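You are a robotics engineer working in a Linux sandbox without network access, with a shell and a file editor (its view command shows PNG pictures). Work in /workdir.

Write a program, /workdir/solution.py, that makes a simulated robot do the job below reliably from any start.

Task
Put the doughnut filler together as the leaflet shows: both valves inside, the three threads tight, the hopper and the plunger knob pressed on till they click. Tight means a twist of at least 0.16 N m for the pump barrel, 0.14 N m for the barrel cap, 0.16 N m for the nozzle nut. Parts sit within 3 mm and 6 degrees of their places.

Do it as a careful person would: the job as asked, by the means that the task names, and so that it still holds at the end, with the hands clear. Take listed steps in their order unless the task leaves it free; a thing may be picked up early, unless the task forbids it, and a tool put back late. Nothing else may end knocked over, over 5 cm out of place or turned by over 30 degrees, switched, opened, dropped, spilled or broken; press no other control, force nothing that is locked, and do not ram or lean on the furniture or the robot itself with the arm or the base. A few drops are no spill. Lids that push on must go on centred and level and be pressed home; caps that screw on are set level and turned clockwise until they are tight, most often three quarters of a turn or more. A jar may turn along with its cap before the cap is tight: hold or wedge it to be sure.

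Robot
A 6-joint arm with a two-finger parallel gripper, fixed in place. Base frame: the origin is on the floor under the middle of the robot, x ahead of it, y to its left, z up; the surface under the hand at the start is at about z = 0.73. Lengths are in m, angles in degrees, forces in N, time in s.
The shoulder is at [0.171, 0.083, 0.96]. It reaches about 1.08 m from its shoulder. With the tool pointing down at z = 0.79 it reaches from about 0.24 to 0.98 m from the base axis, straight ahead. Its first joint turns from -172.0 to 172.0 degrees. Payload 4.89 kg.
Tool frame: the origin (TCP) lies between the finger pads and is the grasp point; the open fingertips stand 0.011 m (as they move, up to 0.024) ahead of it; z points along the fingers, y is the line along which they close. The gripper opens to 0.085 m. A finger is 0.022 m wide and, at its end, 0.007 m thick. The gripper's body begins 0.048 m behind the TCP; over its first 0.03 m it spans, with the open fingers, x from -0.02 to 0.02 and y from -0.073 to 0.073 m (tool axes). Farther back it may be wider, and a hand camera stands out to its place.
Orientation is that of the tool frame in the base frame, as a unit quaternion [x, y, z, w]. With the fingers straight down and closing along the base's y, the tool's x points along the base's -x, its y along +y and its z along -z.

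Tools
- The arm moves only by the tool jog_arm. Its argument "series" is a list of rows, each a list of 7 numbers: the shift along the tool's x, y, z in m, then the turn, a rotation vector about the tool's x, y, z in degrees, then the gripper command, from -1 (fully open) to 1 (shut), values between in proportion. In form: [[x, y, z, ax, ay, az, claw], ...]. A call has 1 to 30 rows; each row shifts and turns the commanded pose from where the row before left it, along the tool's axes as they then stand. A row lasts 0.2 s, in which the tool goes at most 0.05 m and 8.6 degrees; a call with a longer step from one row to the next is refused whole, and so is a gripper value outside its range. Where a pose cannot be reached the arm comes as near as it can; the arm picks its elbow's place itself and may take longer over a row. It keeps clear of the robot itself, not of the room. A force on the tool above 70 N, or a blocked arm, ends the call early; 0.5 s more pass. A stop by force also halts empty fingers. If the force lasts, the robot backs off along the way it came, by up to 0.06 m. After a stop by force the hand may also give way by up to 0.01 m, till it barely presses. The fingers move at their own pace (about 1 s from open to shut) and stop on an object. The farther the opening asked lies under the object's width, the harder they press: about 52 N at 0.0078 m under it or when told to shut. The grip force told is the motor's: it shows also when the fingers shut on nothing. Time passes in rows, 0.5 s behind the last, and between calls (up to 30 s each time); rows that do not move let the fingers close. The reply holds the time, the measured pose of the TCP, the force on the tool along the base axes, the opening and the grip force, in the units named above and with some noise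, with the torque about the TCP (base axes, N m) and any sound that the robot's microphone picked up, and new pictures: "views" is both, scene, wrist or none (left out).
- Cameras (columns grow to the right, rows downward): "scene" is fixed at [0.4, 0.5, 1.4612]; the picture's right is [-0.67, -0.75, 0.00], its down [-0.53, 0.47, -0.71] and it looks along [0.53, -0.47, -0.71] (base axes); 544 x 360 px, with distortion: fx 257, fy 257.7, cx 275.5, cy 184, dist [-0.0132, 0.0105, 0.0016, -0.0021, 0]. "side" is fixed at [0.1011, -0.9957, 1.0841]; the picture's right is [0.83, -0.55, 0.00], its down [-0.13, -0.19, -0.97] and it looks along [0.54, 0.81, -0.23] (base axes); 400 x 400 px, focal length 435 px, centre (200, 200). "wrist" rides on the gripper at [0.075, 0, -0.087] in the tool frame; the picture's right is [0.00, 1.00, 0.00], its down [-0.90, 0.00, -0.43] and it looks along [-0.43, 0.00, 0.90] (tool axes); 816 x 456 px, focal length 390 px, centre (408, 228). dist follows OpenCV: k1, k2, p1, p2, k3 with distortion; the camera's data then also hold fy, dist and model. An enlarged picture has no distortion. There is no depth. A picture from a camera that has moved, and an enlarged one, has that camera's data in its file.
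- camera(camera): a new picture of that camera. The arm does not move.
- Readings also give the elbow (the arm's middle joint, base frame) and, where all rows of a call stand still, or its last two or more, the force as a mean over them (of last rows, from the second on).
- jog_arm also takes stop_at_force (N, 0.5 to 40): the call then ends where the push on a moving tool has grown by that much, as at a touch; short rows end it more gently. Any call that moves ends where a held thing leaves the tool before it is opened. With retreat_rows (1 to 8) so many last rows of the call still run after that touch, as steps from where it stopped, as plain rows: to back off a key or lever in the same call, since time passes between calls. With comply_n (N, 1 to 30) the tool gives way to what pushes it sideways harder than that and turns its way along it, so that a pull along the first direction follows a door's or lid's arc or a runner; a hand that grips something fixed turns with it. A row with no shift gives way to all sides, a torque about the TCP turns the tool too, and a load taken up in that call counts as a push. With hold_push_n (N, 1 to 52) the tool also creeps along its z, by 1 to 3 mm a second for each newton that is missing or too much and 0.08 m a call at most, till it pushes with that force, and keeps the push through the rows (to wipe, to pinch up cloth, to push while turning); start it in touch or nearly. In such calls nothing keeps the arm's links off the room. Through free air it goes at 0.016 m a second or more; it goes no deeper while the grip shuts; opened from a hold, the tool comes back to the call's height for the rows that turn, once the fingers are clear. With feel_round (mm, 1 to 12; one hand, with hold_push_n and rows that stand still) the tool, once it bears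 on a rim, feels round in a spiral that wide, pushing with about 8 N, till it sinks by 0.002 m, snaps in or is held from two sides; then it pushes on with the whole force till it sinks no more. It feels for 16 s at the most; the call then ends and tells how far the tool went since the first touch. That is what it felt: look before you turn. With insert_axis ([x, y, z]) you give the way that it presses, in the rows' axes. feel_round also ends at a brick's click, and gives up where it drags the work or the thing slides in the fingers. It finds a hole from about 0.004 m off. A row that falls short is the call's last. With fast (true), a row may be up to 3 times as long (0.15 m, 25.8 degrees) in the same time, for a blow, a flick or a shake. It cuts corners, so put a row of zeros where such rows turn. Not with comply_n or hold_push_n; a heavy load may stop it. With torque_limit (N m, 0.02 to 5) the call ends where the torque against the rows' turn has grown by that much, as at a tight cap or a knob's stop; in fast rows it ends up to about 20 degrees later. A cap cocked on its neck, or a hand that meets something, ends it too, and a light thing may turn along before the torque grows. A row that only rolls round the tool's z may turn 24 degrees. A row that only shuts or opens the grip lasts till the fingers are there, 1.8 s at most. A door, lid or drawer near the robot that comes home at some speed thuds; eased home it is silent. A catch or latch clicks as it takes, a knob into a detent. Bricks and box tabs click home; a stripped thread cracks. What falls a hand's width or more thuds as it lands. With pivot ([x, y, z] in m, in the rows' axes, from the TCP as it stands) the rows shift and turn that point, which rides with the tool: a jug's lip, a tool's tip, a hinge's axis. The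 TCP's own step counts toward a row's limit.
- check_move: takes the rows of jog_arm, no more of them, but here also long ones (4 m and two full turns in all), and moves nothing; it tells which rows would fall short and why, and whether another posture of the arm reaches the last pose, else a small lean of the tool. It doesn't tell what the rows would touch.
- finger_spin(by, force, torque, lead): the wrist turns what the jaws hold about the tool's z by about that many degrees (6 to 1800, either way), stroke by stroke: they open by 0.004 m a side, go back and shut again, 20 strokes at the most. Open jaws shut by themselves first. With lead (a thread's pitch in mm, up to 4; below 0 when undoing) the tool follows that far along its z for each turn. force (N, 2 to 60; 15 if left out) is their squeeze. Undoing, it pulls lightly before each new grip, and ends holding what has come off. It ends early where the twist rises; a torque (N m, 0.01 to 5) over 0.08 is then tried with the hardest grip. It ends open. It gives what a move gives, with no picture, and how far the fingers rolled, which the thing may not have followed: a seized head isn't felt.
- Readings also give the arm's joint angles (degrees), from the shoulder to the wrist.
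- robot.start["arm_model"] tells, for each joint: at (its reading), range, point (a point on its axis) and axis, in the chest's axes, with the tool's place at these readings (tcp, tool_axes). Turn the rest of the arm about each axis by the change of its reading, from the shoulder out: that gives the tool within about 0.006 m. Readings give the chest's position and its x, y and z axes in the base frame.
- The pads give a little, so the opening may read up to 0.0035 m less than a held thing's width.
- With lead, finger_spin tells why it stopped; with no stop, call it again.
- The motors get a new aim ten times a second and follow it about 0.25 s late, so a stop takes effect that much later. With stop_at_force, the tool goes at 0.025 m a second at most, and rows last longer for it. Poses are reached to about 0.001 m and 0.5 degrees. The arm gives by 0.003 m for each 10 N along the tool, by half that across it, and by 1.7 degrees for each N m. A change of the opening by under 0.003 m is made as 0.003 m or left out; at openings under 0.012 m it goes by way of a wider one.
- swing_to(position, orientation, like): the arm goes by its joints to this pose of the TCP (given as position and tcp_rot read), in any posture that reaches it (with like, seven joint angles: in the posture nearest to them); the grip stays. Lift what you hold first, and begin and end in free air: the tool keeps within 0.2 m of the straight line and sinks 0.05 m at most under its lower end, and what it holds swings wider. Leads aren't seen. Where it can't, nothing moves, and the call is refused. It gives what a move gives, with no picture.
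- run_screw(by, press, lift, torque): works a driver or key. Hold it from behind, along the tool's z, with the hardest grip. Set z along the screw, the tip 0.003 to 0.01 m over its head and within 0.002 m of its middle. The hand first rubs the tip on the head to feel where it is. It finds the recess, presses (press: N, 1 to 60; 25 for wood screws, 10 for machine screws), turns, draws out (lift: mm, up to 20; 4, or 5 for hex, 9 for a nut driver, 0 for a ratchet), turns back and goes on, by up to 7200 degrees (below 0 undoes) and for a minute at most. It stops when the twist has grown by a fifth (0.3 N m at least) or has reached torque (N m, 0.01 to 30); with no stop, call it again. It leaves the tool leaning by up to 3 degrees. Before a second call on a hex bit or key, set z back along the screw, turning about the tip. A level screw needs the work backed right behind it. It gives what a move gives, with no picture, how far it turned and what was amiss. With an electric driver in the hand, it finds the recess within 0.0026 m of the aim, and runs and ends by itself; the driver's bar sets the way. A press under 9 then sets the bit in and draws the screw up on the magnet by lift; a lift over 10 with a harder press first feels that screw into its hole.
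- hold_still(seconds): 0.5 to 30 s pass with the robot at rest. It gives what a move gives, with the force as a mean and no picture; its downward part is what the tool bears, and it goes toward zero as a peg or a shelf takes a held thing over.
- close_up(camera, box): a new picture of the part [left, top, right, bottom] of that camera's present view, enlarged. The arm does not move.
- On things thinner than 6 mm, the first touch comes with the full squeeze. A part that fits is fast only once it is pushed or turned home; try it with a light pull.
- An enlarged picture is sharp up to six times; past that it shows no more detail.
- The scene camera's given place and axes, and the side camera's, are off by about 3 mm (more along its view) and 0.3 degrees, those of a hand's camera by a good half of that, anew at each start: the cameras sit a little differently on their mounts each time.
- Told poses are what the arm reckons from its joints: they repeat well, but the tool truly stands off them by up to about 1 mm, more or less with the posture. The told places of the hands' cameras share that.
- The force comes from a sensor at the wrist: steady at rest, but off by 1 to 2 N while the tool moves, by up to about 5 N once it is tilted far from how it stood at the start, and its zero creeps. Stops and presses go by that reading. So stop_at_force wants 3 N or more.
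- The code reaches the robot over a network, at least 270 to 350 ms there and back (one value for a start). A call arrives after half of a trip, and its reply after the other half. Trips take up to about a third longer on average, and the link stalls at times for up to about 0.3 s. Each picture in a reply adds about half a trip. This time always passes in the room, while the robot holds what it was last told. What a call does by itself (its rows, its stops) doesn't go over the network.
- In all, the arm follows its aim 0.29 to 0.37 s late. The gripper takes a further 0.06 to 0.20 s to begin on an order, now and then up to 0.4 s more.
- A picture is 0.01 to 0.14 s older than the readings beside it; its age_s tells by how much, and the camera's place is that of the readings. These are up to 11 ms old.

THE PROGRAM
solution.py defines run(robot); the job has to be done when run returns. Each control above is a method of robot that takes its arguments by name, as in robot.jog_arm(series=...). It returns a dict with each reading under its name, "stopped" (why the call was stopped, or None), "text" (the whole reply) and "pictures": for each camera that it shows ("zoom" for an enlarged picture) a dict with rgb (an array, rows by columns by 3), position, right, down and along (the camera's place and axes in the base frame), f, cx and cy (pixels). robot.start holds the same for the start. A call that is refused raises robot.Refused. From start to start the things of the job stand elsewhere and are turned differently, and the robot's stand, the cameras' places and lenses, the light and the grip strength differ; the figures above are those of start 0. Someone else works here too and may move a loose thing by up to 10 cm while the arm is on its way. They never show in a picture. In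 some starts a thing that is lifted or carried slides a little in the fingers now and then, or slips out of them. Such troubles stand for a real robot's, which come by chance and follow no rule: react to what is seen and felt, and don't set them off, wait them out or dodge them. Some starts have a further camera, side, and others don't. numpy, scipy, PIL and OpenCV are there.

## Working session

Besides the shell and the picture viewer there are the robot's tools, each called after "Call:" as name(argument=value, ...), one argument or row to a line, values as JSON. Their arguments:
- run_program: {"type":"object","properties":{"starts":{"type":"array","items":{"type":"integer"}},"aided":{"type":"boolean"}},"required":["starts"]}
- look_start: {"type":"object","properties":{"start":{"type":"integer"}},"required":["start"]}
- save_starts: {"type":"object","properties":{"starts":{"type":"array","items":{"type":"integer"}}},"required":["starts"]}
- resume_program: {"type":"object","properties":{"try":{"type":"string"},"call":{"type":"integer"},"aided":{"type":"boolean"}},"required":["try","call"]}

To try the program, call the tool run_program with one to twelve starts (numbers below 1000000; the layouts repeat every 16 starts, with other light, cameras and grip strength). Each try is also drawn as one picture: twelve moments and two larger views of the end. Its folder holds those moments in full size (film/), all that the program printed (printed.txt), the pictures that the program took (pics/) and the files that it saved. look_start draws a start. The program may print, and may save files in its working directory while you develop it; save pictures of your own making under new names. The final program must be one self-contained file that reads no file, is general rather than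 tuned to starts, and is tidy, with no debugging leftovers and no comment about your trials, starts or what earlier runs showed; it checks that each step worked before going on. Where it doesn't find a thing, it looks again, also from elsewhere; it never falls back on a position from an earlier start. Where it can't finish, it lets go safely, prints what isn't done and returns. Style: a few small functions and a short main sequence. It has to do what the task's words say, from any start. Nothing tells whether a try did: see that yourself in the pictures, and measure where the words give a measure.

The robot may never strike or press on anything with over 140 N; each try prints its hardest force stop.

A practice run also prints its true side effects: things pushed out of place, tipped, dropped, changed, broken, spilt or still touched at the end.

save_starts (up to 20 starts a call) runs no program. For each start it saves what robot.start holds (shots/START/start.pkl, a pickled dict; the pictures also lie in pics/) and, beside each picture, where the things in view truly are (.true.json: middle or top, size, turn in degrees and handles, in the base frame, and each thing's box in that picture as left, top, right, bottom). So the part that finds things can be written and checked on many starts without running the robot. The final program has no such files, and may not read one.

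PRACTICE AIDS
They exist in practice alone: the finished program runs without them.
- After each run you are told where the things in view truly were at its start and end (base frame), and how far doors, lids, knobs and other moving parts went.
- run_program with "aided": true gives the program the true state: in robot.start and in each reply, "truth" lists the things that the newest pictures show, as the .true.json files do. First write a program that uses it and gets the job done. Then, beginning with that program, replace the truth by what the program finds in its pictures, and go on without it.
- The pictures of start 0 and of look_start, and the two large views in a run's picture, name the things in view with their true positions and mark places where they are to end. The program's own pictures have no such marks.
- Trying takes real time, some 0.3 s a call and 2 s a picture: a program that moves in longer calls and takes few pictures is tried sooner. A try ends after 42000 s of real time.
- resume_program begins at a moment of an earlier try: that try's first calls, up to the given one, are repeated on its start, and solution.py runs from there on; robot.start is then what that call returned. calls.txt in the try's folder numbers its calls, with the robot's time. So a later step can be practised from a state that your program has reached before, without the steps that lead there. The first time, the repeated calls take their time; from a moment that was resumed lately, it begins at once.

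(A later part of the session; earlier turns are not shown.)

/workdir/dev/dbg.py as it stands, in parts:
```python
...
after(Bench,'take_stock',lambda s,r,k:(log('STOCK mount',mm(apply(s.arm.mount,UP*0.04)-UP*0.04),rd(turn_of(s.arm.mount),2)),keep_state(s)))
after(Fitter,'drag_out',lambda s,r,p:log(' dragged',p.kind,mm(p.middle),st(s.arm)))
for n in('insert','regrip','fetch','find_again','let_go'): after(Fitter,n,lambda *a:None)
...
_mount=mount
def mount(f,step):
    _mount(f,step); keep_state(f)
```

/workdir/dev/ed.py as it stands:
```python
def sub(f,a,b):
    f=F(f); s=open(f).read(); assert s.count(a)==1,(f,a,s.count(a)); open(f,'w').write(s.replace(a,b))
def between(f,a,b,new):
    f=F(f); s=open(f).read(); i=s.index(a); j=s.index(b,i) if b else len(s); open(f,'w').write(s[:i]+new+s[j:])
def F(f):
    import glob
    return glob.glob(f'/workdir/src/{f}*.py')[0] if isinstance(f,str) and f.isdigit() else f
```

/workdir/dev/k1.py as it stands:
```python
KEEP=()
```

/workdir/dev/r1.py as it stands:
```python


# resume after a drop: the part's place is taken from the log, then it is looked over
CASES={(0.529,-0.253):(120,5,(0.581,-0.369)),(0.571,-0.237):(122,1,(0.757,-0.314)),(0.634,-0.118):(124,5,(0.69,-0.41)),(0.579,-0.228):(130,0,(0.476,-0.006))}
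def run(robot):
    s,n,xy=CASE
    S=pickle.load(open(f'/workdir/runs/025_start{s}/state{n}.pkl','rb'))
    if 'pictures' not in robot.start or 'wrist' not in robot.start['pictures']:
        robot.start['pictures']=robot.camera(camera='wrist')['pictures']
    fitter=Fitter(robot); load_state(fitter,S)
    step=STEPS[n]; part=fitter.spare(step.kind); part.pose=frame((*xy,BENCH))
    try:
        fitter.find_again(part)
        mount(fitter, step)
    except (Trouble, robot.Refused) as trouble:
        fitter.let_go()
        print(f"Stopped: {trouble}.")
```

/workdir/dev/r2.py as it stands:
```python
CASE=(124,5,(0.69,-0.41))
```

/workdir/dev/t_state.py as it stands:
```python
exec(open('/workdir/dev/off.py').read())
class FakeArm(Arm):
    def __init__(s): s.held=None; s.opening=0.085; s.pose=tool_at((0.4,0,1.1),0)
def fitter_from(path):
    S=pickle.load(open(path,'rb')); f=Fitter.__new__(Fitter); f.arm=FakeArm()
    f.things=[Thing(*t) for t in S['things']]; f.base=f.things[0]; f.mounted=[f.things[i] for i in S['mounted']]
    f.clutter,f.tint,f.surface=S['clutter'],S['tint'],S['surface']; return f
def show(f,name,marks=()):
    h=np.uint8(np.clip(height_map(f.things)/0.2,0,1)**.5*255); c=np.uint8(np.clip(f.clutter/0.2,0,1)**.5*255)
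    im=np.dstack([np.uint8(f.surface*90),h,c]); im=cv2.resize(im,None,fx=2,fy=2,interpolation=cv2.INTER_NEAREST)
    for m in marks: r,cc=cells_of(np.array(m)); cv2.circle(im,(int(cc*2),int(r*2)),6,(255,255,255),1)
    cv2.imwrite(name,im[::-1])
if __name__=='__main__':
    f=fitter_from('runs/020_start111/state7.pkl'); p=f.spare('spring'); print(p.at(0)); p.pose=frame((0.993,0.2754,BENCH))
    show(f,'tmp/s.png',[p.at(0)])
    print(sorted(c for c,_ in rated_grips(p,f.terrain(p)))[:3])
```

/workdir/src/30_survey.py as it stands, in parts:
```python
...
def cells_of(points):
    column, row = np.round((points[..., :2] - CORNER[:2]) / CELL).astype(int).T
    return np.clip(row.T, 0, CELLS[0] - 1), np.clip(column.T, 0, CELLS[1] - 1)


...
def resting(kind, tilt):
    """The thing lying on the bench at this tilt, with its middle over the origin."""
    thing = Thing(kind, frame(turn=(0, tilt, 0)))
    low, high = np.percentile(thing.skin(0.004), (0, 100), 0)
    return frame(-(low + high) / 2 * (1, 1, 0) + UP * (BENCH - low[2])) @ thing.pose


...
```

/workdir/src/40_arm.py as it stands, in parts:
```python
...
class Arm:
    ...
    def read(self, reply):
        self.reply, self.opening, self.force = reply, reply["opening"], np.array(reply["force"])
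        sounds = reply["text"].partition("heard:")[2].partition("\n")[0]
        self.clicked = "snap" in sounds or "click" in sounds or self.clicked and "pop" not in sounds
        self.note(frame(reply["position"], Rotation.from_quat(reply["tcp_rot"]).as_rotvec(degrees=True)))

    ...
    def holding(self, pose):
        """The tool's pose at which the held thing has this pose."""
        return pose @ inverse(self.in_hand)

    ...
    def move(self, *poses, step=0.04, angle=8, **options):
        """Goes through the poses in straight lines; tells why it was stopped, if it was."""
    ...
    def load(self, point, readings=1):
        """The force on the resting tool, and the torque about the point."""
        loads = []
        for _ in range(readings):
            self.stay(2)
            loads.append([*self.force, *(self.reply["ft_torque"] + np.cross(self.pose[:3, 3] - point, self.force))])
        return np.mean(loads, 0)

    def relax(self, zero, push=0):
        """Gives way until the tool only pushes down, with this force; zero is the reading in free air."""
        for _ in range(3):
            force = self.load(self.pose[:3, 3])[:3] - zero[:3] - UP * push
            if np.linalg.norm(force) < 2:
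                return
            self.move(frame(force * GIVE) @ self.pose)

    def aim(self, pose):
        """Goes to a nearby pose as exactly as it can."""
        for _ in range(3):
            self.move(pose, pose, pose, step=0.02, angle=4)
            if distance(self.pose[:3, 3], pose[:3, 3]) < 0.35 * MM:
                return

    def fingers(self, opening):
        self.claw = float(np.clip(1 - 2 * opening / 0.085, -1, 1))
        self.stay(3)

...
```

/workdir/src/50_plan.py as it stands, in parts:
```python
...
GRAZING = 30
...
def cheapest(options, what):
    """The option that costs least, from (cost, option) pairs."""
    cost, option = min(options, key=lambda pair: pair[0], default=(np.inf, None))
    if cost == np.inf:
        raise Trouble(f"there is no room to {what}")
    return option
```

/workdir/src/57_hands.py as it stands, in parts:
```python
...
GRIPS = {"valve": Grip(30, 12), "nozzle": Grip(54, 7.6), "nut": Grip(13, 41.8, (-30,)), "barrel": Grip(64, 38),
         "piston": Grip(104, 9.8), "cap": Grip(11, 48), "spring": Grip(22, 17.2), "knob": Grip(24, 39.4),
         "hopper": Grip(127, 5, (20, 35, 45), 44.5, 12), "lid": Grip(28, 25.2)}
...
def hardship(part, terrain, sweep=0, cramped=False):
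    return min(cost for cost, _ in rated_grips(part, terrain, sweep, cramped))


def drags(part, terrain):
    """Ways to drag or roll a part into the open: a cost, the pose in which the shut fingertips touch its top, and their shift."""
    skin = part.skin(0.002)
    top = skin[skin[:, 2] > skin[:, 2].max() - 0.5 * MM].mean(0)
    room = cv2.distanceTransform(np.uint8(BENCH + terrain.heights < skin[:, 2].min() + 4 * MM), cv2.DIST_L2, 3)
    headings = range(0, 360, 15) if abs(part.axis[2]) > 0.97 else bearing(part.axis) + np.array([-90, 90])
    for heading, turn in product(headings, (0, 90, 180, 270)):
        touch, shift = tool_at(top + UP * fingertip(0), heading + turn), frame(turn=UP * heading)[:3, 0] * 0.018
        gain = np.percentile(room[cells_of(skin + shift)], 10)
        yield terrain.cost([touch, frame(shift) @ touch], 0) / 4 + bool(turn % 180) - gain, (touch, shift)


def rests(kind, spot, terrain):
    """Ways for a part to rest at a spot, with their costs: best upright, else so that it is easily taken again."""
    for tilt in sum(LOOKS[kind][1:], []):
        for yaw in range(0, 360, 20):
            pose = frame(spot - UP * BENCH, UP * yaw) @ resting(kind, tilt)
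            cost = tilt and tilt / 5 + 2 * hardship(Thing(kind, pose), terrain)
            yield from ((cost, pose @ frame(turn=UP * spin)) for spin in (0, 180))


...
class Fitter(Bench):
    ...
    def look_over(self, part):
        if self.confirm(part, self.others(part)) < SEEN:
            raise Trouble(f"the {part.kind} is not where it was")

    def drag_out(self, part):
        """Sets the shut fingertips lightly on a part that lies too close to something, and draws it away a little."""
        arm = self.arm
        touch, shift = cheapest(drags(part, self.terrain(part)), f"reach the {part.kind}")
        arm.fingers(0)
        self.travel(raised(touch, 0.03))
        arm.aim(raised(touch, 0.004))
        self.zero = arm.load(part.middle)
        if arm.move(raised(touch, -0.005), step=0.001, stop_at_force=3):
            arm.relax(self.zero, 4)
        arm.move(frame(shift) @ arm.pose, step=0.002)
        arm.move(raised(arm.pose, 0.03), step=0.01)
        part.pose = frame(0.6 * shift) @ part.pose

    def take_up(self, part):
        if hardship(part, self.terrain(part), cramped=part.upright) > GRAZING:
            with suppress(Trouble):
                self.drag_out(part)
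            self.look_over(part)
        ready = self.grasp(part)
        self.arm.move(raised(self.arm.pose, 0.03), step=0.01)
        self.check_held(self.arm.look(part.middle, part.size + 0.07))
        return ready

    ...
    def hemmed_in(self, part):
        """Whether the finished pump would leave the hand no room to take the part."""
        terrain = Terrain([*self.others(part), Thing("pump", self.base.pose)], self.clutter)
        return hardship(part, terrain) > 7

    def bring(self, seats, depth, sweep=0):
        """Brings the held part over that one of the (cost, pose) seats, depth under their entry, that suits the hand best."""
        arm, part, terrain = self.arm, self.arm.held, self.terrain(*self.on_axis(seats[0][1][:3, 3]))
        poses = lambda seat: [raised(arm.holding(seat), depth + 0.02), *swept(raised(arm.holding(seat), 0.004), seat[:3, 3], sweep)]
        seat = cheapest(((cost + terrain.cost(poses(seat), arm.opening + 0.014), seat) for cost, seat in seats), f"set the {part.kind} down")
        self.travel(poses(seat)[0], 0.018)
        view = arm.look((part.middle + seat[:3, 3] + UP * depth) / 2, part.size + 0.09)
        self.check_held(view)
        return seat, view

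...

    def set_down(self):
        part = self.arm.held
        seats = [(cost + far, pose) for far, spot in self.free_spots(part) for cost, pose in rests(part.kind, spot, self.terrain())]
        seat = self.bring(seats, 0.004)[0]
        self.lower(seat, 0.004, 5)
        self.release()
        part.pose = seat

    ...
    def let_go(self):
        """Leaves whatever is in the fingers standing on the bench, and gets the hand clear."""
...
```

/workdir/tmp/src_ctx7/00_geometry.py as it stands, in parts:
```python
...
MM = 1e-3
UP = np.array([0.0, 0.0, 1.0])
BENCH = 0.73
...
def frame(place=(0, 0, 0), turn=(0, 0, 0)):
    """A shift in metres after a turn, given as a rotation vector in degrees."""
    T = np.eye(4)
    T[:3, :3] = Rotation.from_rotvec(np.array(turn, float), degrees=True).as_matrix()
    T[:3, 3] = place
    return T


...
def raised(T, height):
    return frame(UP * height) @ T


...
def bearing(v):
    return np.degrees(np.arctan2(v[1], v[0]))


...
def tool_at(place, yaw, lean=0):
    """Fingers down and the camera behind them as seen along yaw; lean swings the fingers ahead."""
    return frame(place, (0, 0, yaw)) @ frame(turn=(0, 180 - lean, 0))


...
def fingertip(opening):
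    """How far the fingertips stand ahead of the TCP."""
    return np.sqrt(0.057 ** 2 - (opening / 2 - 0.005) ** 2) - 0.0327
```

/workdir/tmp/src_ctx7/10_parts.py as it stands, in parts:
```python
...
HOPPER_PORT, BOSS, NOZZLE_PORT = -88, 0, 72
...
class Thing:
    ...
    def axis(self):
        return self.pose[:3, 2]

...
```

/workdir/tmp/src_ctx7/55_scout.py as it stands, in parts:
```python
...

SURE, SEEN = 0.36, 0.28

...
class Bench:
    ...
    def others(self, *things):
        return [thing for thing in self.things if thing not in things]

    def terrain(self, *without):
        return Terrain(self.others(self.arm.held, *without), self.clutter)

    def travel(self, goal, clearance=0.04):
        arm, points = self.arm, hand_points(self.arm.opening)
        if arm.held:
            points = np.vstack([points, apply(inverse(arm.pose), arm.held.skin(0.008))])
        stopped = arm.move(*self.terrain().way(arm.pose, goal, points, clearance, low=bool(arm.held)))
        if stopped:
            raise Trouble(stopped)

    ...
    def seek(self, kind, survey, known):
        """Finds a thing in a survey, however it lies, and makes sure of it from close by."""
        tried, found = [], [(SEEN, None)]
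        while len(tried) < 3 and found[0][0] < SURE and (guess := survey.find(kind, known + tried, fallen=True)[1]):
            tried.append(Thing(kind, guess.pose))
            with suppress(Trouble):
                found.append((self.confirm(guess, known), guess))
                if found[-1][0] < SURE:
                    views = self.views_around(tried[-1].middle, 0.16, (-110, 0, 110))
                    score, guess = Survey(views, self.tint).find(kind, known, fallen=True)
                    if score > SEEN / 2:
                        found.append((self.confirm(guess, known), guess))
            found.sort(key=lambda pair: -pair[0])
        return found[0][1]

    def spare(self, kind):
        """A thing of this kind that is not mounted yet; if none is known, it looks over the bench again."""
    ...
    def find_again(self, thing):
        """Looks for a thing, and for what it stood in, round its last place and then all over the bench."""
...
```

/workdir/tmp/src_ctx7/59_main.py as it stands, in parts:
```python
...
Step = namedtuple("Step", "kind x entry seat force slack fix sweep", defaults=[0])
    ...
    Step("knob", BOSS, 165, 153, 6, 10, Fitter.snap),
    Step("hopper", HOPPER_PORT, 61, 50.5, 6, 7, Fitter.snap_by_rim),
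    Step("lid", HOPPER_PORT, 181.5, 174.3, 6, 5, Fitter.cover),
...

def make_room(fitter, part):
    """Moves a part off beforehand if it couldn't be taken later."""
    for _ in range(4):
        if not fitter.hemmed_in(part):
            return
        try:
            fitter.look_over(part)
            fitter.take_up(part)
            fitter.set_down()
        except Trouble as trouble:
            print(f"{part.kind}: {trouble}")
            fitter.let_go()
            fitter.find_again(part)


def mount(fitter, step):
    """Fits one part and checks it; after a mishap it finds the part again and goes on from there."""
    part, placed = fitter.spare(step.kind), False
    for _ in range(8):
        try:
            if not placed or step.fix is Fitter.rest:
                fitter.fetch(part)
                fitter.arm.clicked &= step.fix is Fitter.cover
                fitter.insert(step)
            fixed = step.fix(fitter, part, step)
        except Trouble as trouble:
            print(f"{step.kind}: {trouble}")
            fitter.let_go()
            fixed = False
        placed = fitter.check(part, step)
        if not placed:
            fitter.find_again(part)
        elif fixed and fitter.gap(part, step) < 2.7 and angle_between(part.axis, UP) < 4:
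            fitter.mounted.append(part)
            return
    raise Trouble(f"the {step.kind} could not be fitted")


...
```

```bash
cd /workdir && python3 - <<'E'
exec(open('/workdir/dev/ed.py').read())
sub('57','cramped=part.upright) > GRAZING','cramped=abs(part.axis[2]) > 0.3) > GRAZING')
between('57','''        arm = self.arm
        arm.aim(raised(arm.holding(seat), depth + 0.004))''','    def set_down','''        arm, above = self.arm, raised(self.arm.holding(seat), depth + 0.004)
        self.zero = arm.load(seat[:3, 3])
        if not arm.move(above, step=0.003, stop_at_force=force):
            arm.aim(above)
            self.zero = arm.load(seat[:3, 3])
            arm.move(raised(arm.pose, -depth - 0.012), step=0.002, stop_at_force=force)

''')
sub('59','Step("hopper", HOPPER_PORT, 61, 50.5','Step("hopper", HOPPER_PORT, 78, 50.5')
sub('57','''    def bring(self''','''    def in_the_way(self, part):
        """The loose part, if there is one, that keeps the hand from even touching this one."""
        def blocked(terrain):
            return all(cost == np.inf for cost, _ in drags(part, terrain)) and hardship(part, terrain, cramped=True) > GRAZING

        loose = [thing for thing in self.others(part, *self.mounted) if thing.kind in GRIPS]
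        return blocked(self.terrain(part)) and next((thing for thing in loose if not blocked(self.terrain(part, thing))), None)

    def bring(self''')
between('59','def make_room(','def mount(','''def move_off(fitter, part):
    """Takes a part to a free place; after a mishap it finds the part again."""
    try:
        fitter.look_over(part)
        fitter.take_up(part)
        fitter.set_down()
    except Trouble as trouble:
        print(f"{part.kind}: {trouble}")
        fitter.let_go()
        fitter.find_again(part)


def make_room(fitter, part):
    """Moves a part off beforehand if it couldn't be taken later."""
    for _ in range(4):
        if fitter.hemmed_in(part):
            move_off(fitter, part)


''')
sub('59','''    for _ in range(8):
        try:
''','''    for _ in range(10):
        if neighbour := not placed and fitter.in_the_way(part):
            move_off(fitter, neighbour)
        try:
''')
sub('55','SURE, SEEN = 0.36, 0.28','CERTAIN, SURE, SEEN = 0.42, 0.36, 0.28')
sub('55','found[0][0] < SURE and','found[0][0] < CERTAIN and')
sub('55','if found[-1][0] < SURE:','if found[-1][0] < CERTAIN:')
E
sed -i 's#/workdir/runs/025_start{s}#/workdir/runs/{s}#' dev/r1.py; echo "CASE=('033_start136',0,(0.649,-0.168))" > dev/r2.py; ./mk.sh dev/hook.py dev/dbg.py dev/k1.py dev/r1.py dev/r2.py; awk '$2>186 && $2<191' runs/033_start136/calls.txt; awk '$2>3433 && $2<3438' runs/033_start132/calls.txt
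```

```text
79 187.8 s jog_arm
80 188.9 s jog_arm
81 189.2 s close_up
1613 3434.9 s jog_arm
1614 3436.1 s jog_arm
1615 3436.4 s close_up
```

Call:
resume_program(
  try="033_start136",
  call=80,
)

```text
start 136: the program ran to its end; ended at 1559 s after 628 calls; force stops 0; side effects: none; picture: runs/034_start136/film.png
truly, at the start (base frame, m): filler base middle [0.529, -0.253, 0.76], turned 13.0 degrees; valve middle [0.784, -0.154, 0.748], turned -143.0 degrees; valve middle [0.717, -0.234, 0.748], turned 157.0 degrees; piston middle [0.771, -0.482, 0.791], turned -71.0 degrees; return spring middle [0.576, -0.394, 0.745], turned -114.0 degrees; filling nozzle middle [0.358, -0.416, 0.772], turned -45.0 degrees; hopper lid middle [0.729, 0.138, 0.747], turned -145.0 degrees; pump barrel middle [0.645, -0.461, 0.749], turned -36.0 degrees; barrel cap middle [0.429, -0.421, 0.738], turned -4.0 degrees; plunger knob middle [0.535, -0.671, 0.744], turned -34.0 degrees; nozzle nut middle [0.716, -0.346, 0.738], turned -121.0 degrees; hopper middle [0.653, -0.068, 0.802], turned -95.0 degrees; draining board middle [0.607, -0.076, 0.739], turned -95.0 degrees
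truly, at the end (base frame, m): filler base middle [0.529, -0.253, 0.76], turned 13.0 degrees; valve middle [0.784, -0.154, 0.748], turned -143.0 degrees; valve middle [0.653, -0.153, 0.739], turned -89.0 degrees; piston middle [0.771, -0.482, 0.791], turned -71.0 degrees; return spring middle [0.576, -0.394, 0.745], turned -114.0 degrees; filling nozzle middle [0.358, -0.416, 0.772], turned -45.0 degrees; hopper lid middle [0.729, 0.138, 0.747], turned -145.0 degrees; pump barrel middle [0.645, -0.461, 0.749], turned -36.0 degrees; barrel cap middle [0.429, -0.421, 0.738], turned -4.0 degrees; plunger knob middle [0.535, -0.671, 0.744], turned -34.0 degrees; nozzle nut middle [0.716, -0.346, 0.738], turned -121.0 degrees; hopper middle [0.544, 0.129, 0.795], turned -70.0 degrees; draining board middle [0.608, -0.074, 0.739], turned -93.0 degrees; leaflet middle [0.926, -0.263, 0.863], turned -90.0 degrees; piston holder middle [0.771, -0.482, 0.741], turned -71.0 degrees
valve: there is no room to take the valve
valve: there is no room to take the valve
valve: there is no room to take the valve
valve: there is no room to take the valve
valve: there is no room to take the valve
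valve: there is no room to take the valve
valve: there is no room to take the valve
valve: there is no room to take the valve
valve: there is no room to take the valve
valve: there is no room to take the valve
Stopped: the valve could not be fitted.
```

```bash
cd /workdir && grep -v " check " runs/034_start136/log.txt | cut -c1-150 | head -60
```

```text
  find valve 0.4 ([649.0, -167.7, 739.7], 101.0) 4
   fit#1 valve confirm 0.6 at [649.4, -168.0, 739.3] moved 0.6 tilt 104.4 colour True
   fit#2 hopper confirm 0.69 at [652.7, -67.5, 802.0] moved 1.1 tilt 0.0 colour True
   fit#3 hopper grasp 0.77 moved [-0.2, 0.2, 0.0] 0.0 tilt 0.0 z 6.5
   fit#4 hopper grasp 0.57 moved [-0.2, 0.7, 1.1] 0.7 tilt 0.7 z 7.3
 grasp hopper t272 z144.8 F[-0.4, -0.8, 0.6] w5.2/57 inhand [44.7, 45.5, 129.9] lean 20.0
   fit#5 hopper check_held 0.56 moved [0.1, -0.0, -0.0] 0.0 tilt 0.9 z 37.9
   fit#6 hopper check_held 0.78 moved [1.6, 1.2, 0.3] 1.1 tilt 1.7 z 38.2
   fit#7 hopper check_held 0.73 moved [0.1, 0.1, 0.0] 0.0 tilt 0.2 z 23.8
   fit#8 hopper check_held 0.76 moved [0.2, 0.3, 0.2] 0.2 tilt 0.4 z 24.0
    ~ t312 z139.2 F[0.4, -0.4, 1.0] w5.2/56 stopped in row 6: F
 lower gap 0.5 off [-1.1, -1.2] tilt 0.0 t312 z139.2 F[0.4, -0.4, 1.0] w5.2/56
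   fit#9 valve confirm 0.57 at [649.4, -168.0, 739.3] moved 0.0 tilt 104.8 colour True
    ~ t349 z45.3 F[-0.4, 0.5, 0.5] w0.0/46 stopped in row 9: F
 dragged valve [652.9, -157.8, 739.3] t357 z73.1 F[-0.7, 0.2, -0.7] w0.0/46
   fit#10 valve confirm 0.57 at [651.7, -159.6, 738.9] moved 2.2 tilt 105.2 colour True
  !! grasp there is no room to take the valve
CHECK valve False -27.4 tilt 105.2 t395 z126.8 F[-1.0, 0.2, -1.0] w85.2/0
  find valve 0.43 ([651.4, -159.4, 740.6], 102.0) 4
   fit#13 valve confirm 0.62 at [651.8, -159.7, 738.6] moved 2.0 tilt 104.7 colour True
   fit#14 valve confirm 0.61 at [651.9, -159.8, 738.7] moved 0.2 tilt 104.9 colour True
    ~ t474 z45.4 F[-0.6, 0.9, 0.6] w0.0/43 stopped in row 9: F
 dragged valve [653.6, -149.2, 738.7] t482 z74.6 F[-0.6, 0.4, -0.2] w0.0/43
   fit#15 valve confirm 0.41 at [653.3, -150.4, 738.8] moved 1.2 tilt 104.8 colour True
  !! grasp there is no room to take the valve
CHECK valve False -27.5 tilt 104.8 t519 z127.0 F[-1.0, 0.5, -0.1] w84.8/0
  find valve 0.38 ([652.2, -151.9, 739.7], 101.0) 4
   fit#18 valve confirm 0.57 at [652.5, -152.1, 739.2] moved 0.6 tilt 103.2 colour True
   fit#19 valve confirm 0.6 at [652.5, -152.2, 739.2] moved 0.1 tilt 103.8 colour True
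    ~ t597 z45.7 F[0.1, 0.7, 0.5] w0.0/32 stopped in row 7: F
 dragged valve [652.2, -163.0, 739.2] t607 z73.4 F[-0.2, 1.1, -0.5] w0.0/33
   fit#20 valve confirm 0.55 at [651.8, -160.4, 738.6] moved 2.7 tilt 104.6 colour True
  !! grasp there is no room to take the valve
CHECK valve False -27.8 tilt 104.6 t644 z126.9 F[-1.1, 1.2, -0.4] w85.2/0
  find valve 0.41 ([651.6, -159.7, 739.7], 102.0) 4
   fit#23 valve confirm 0.61 at [651.8, -160.0, 739.1] moved 0.6 tilt 104.6 colour True
   fit#24 valve confirm 0.63 at [651.9, -159.9, 739.0] moved 0.1 tilt 104.8 colour True
    ~ t723 z45.2 F[-0.4, 0.7, 0.2] w0.0/47 stopped in row 8: F
 dragged valve [653.6, -149.2, 739.0] t731 z74.3 F[-0.1, 1.1, 0.3] w0.0/47
   fit#25 valve confirm 0.41 at [652.9, -150.7, 738.8] moved 1.7 tilt 106.0 colour True
  !! grasp there is no room to take the valve
CHECK valve False -27.2 tilt 106.0 t768 z126.7 F[-0.5, 0.4, -0.4] w85.2/0
  find valve 0.4 ([652.0, -152.0, 740.2], 101.0) 4
   fit#28 valve confirm 0.61 at [652.0, -152.3, 739.1] moved 1.1 tilt 103.9 colour True
   fit#29 valve confirm 0.6 at [652.2, -152.2, 739.3] moved 0.3 tilt 104.2 colour True
    ~ t846 z45.4 F[-0.3, 0.6, 0.6] w0.0/47 stopped in row 8: F
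 dragged valve [652.2, -163.0, 739.3] t854 z74.5 F[-0.3, 0.9, -1.4] w0.0/47
   fit#30 valve confirm 0.54 at [651.4, -160.7, 738.4] moved 2.6 tilt 104.9 colour True
  !! grasp there is no room to take the valve
CHECK valve False -27.9 tilt 104.9 t892 z127.6 F[-0.2, 0.7, -0.2] w85.2/0
  find valve 0.43 ([651.2, -160.1, 739.7], 101.0) 4
   fit#33 valve confirm 0.58 at [651.6, -160.2, 739.2] moved 0.6 tilt 104.6 colour True
   fit#34 valve confirm 0.62 at [651.6, -160.2, 739.1] moved 0.1 tilt 104.8 colour True
    ~ t970 z45.2 F[0.1, 0.7, -0.1] w0.0/49 stopped in row 8: F
 dragged valve [653.4, -149.5, 739.1] t978 z74.7 F[0.1, 1.1, -1.0] w0.0/43
   fit#35 valve confirm 0.42 at [652.9, -151.0, 738.7] moved 1.6 tilt 106.0 colour True
  !! grasp there is no room to take the valve
CHECK valve False -27.2 tilt 106.0 t1016 z127.6 F[-0.4, 0.6, -0.2] w84.8/0
  find valve 0.4 ([652.2, -152.0, 740.2], 101.0) 4
   fit#38 valve confirm 0.6 at [652.3, -152.1, 738.9] moved 1.3 tilt 104.1 colour True
```

```bash
cd /workdir && python3 - <<'E'
exec(open('/workdir/dev/ed.py').read())
between('57','def drags(','def rests(','''def nudges(part, terrain):
    """Ways for the shut fingertips to push a part into the open or to roll it there: a cost, their pose, their shift and the part's."""
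    skin, middle = part.skin(0.002), part.middle
    floor, top = skin[:, 2].min(), skin[skin[:, 2] > skin[:, 2].max() - 0.5 * MM].mean(0)
    room = cv2.distanceTransform(np.uint8(BENCH + terrain.heights < floor + 4 * MM), cv2.DIST_L2, 3)
    for heading in bearing(part.axis) + np.arange(0, 360, 15):
        way = frame(turn=UP * heading)[:3, 0]
        behind = middle - way * (np.max((middle - skin) @ way) + 0.013) + UP * (floor + 0.006 - middle[2])
        for spot, stroke, shift in [(behind, 0.034, 0.03), (top, 0.018, 0.01)][:2 if abs(way @ part.axis) < 0.1 else 1]:
            path = np.array([room[cells_of(skin + way * shift * share)] for share in (0.5, 1)])
            cost = 30 * np.mean(path == 0) - np.percentile(path[1], 10)
            for turn in (0, 90, 180, 270):
                touch = tool_at(spot + UP * fingertip(0), heading + turn)
                yield cost + bool(turn % 180) + terrain.cost([touch, frame(way * stroke) @ touch], 0) / 4, (touch, way * stroke, way * shift)


''')
between('57','    def drag_out(','    def take_up(','''    def nudge(self, part):
        """Moves a part that lies too close to something a little way off with the shut fingertips."""
        arm = self.arm
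        touch, stroke, shift = cheapest(nudges(part, self.terrain(part)), f"reach the {part.kind}")
        arm.fingers(0)
        self.travel(raised(touch, part.top + 0.05 - touch[2, 3]))
        arm.aim(raised(touch, part.top + 0.03 - touch[2, 3]))
        above, self.zero = arm.pose, arm.load(part.middle)
        if arm.move(raised(touch, -0.003), step=0.001, stop_at_force=3):
            arm.relax(self.zero, 4)
        arm.move(frame(stroke) @ arm.pose, step=0.002, stop_at_force=8)
        arm.move(raised(arm.pose, above[2, 3] + 0.02 - arm.pose[2, 3]), step=0.01)
        part.pose = frame(shift) @ part.pose

''')
sub('57','self.drag_out(part)','self.nudge(part)')
sub('57','in drags(part, terrain))','in nudges(part, terrain))')
sub('dev/dbg.py',"'drag_out'","'nudge'")
E
./mk.sh dev/hook.py dev/dbg.py dev/k1.py dev/r1.py dev/r2.py
```

```text
(no output)
```

Call:
resume_program(
  try="033_start136",
  call=80,
)

```text
start 136: the program ran to its end; ended at 1564 s after 629 calls; force stops 0; side effects: none; picture: runs/035_start136/film.png
truly, at the start (base frame, m): filler base middle [0.529, -0.253, 0.76], turned 13.0 degrees; valve middle [0.784, -0.154, 0.748], turned -143.0 degrees; valve middle [0.717, -0.234, 0.748], turned 157.0 degrees; piston middle [0.771, -0.482, 0.791], turned -71.0 degrees; return spring middle [0.576, -0.394, 0.745], turned -114.0 degrees; filling nozzle middle [0.358, -0.416, 0.772], turned -45.0 degrees; hopper lid middle [0.729, 0.138, 0.747], turned -145.0 degrees; pump barrel middle [0.645, -0.461, 0.749], turned -36.0 degrees; barrel cap middle [0.429, -0.421, 0.738], turned -4.0 degrees; plunger knob middle [0.535, -0.671, 0.744], turned -34.0 degrees; nozzle nut middle [0.716, -0.346, 0.738], turned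 -121.0 degrees; hopper middle [0.653, -0.068, 0.802], turned -95.0 degrees; draining board middle [0.607, -0.076, 0.739], turned -95.0 degrees
truly, at the end (base frame, m): filler base middle [0.529, -0.253, 0.76], turned 13.0 degrees; valve middle [0.784, -0.154, 0.748], turned -143.0 degrees; valve middle [0.655, -0.158, 0.739], turned -86.0 degrees; piston middle [0.771, -0.482, 0.791], turned -71.0 degrees; return spring middle [0.576, -0.394, 0.745], turned -114.0 degrees; filling nozzle middle [0.358, -0.416, 0.772], turned -45.0 degrees; hopper lid middle [0.729, 0.138, 0.747], turned -145.0 degrees; pump barrel middle [0.645, -0.461, 0.749], turned -36.0 degrees; barrel cap middle [0.429, -0.421, 0.738], turned -4.0 degrees; plunger knob middle [0.535, -0.671, 0.744], turned -34.0 degrees; nozzle nut middle [0.716, -0.346, 0.738], turned -121.0 degrees; hopper middle [0.546, 0.13, 0.795], turned -70.0 degrees; draining board middle [0.608, -0.075, 0.739], turned -94.0 degrees; leaflet middle [0.926, -0.263, 0.863], turned -90.0 degrees; piston holder middle [0.771, -0.482, 0.741], turned -71.0 degrees
valve: there is no room to take the valve
valve: there is no room to take the valve
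valve: there is no room to take the valve
valve: there is no room to take the valve
valve: there is no room to take the valve
valve: there is no room to take the valve
valve: there is no room to take the valve
valve: there is no room to take the valve
valve: there is no room to take the valve
valve: there is no room to take the valve
Stopped: the valve could not be fitted.
```

```bash
cd /workdir && grep -v " check \|check_held" runs/035_start136/log.txt | cut -c1-130 | head -40
```

```text
  find valve 0.41 ([648.9, -167.8, 740.6], 100.0) 4
   fit#1 valve confirm 0.6 at [649.3, -168.0, 739.1] moved 1.5 tilt 104.2 colour True
   fit#2 hopper confirm 0.67 at [652.7, -67.5, 802.0] moved 1.2 tilt 0.0 colour True
   fit#3 hopper grasp 0.77 moved [-0.3, 0.1, 0.0] 0.0 tilt 0.0 z 6.5
   fit#4 hopper grasp 0.76 moved [0.2, 0.9, 1.2] 1.2 tilt 1.2 z 7.3
 grasp hopper t274 z144.1 F[-1.1, -0.8, 0.7] w5.6/57 inhand [43.2, 46.4, 129.7] lean 20.0
    ~ t312 z137.8 F[-0.5, -0.2, 1.6] w5.6/57 stopped in row 6: F
 lower gap 0.1 off [1.2, -0.5] tilt 0.0 t312 z137.8 F[-0.5, -0.2, 1.6] w5.6/57
   fit#9 valve confirm 0.57 at [649.2, -168.0, 739.3] moved 0.3 tilt 105.0 colour True
    ~ t350 z45.6 F[-1.1, -0.2, 0.6] w0.0/47 stopped in row 9: F
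 dragged valve [652.5, -158.6, 739.3] t358 z70.4 F[0.1, 0.7, 0.0] w0.0/46
   fit#10 valve confirm 0.61 at [651.7, -159.7, 739.1] moved 1.4 tilt 105.1 colour True
  !! grasp there is no room to take the valve
CHECK valve False -27.2 tilt 105.1 t396 z126.5 F[-0.9, 0.9, -1.1] w85.2/0
  find valve 0.42 ([651.3, -159.6, 740.4], 102.0) 4
   fit#13 valve confirm 0.62 at [651.8, -159.7, 738.5] moved 1.9 tilt 105.0 colour True
   fit#14 valve confirm 0.62 at [651.7, -159.7, 738.9] moved 0.4 tilt 104.7 colour True
    ~ t475 z45.5 F[-0.7, 1.0, 0.4] w0.0/42 stopped in row 9: F
 dragged valve [650.2, -169.6, 738.9] t482 z69.4 F[-0.3, 0.3, -0.3] w0.0/42
   fit#15 valve confirm 0.56 at [649.7, -168.5, 739.2] moved 1.2 tilt 105.0 colour True
  !! grasp there is no room to take the valve
CHECK valve False -27.1 tilt 105.0 t520 z127.4 F[0.0, 0.3, -0.5] w84.8/0
  find valve 0.43 ([649.4, -168.0, 740.2], 101.0) 4
   fit#18 valve confirm 0.58 at [649.5, -168.2, 738.8] moved 1.3 tilt 103.7 colour True
   fit#19 valve confirm 0.57 at [649.7, -168.3, 738.8] moved 0.2 tilt 104.2 colour True
    ~ t596 z45.3 F[-0.6, 0.4, 0.0] w0.0/48 stopped in row 9: F
 dragged valve [652.9, -158.8, 738.8] t604 z69.2 F[-1.1, 0.8, -0.3] w0.0/32
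   fit#20 valve confirm 0.28 at [651.9, -157.7, 738.5] moved 1.5 tilt 102.0 colour True
  !! grasp there is no room to take the valve
CHECK valve False -28.7 tilt 102.0 t641 z127.5 F[-0.4, 1.3, -0.5] w85.2/0
  find valve 0.38 ([651.9, -154.2, 740.2], 100.0) 4
   fit#23 valve confirm 0.6 at [652.3, -154.6, 739.1] moved 1.2 tilt 103.9 colour True
   fit#24 valve confirm 0.61 at [652.6, -154.7, 739.0] moved 0.4 tilt 104.4 colour True
    ~ t720 z45.5 F[-0.2, 1.1, 0.5] w0.0/47 stopped in row 9: F
 dragged valve [652.4, -164.7, 739.0] t728 z69.9 F[-0.1, 0.2, -0.8] w0.0/47
   fit#25 valve confirm 0.45 at [650.1, -168.3, 738.6] moved 4.3 tilt 105.3 colour True
  !! grasp there is no room to take the valve
CHECK valve False -27.6 tilt 105.3 t765 z126.4 F[-0.6, 0.8, -0.8] w85.2/0
  find valve 0.45 ([649.7, -168.2, 740.2], 101.0) 4
   fit#28 valve confirm 0.52 at [649.9, -168.4, 739.2] moved 1.0 tilt 103.8 colour True
```

```bash
cd /workdir && cat > dev/t_room.py <<'E'
__name__='x'
exec(open('/workdir/dev/t_state.py').read())
f=fitter_from('runs/033_start136/state0.pkl'); p=min((t for t in f.things if t.kind=='valve'),key=lambda t:t.middle[0]); h=f.spare('hopper')
for xy,y in (((0.6517,-0.1597),172),((0.6517,-0.1597),-8),((0.6493,-0.168),160)):
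    p.pose=frame((*xy,0),UP*y)@resting('valve',103); T=f.terrain(p,h); seen=set()
    for c,(touch,stroke,shift) in sorted(nudges(p,T),key=lambda x:x[0]):
        k=(round(bearing(shift)),round(np.linalg.norm(shift),3))
        if k not in seen and c<np.inf: seen.add(k); print(y,round(c,1),k,'terrain',round(T.cost([touch,frame(stroke)@touch],0),1))
f.things.remove(h); show(f,'tmp/s.png'); im=cv2.imread('tmp/s.png'); r,c=cells_of(p.middle); r=im.shape[0]-2*r; c*=2
cv2.imwrite('tmp/b.png',cv2.resize(im[r-50:r+50,c-70:c+70],None,fx=4,fy=4,interpolation=0))
E
python3 dev/t_room.py
```

```text
172 -0.6 (-98, np.float64(0.01)) terrain 1.4
172 5.0 (82, np.float64(0.01)) terrain 0.1
172 7.9 (172, np.float64(0.03)) terrain 31.3
-8 -0.1 (-98, np.float64(0.01)) terrain 2.0
-8 3.9 (82, np.float64(0.01)) terrain 0.1
-8 7.7 (172, np.float64(0.03)) terrain 31.3
160 -1.9 (70, np.float64(0.01)) terrain 0.2
160 3.6 (-110, np.float64(0.01)) terrain 2.0
160 6.4 (130, np.float64(0.03)) terrain 1.2
160 8.9 (160, np.float64(0.03)) terrain 31.4
160 9.3 (145, np.float64(0.03)) terrain 31.2
160 13.9 (175, np.float64(0.03)) terrain 31.2
160 22.3 (-170, np.float64(0.03)) terrain 31.3
160 22.6 (100, np.float64(0.03)) terrain 33.5
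```

View /workdir/tmp/b.png

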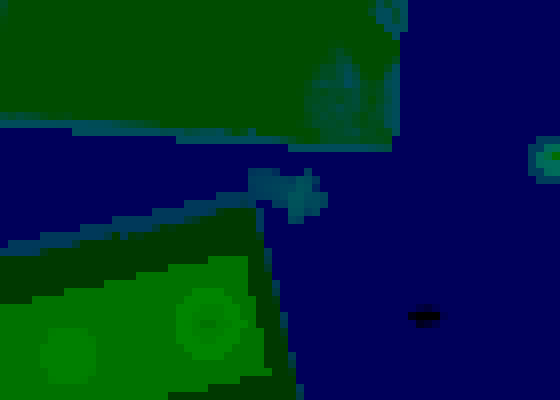

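```bash
cd /workdir; ls; wc -l src/*; cat mk.sh
```

```text
dev
mk.sh
pics
runs
shots
solution.py
src
start0
tmp
  168 src/00_geometry.py
   72 src/10_parts.py
  146 src/20_vision.py
  218 src/30_survey.py
  137 src/40_arm.py
   51 src/50_plan.py
  156 src/55_scout.py
  370 src/57_hands.py
   76 src/59_main.py
 1394 total
#!/bin/bash
# usage: mk.sh [dev files...]  -> solution.py
cd /workdir; cat src/[0-5]*.py "$@" > solution.py; python3 -c "exec(open('solution.py').read())"
```

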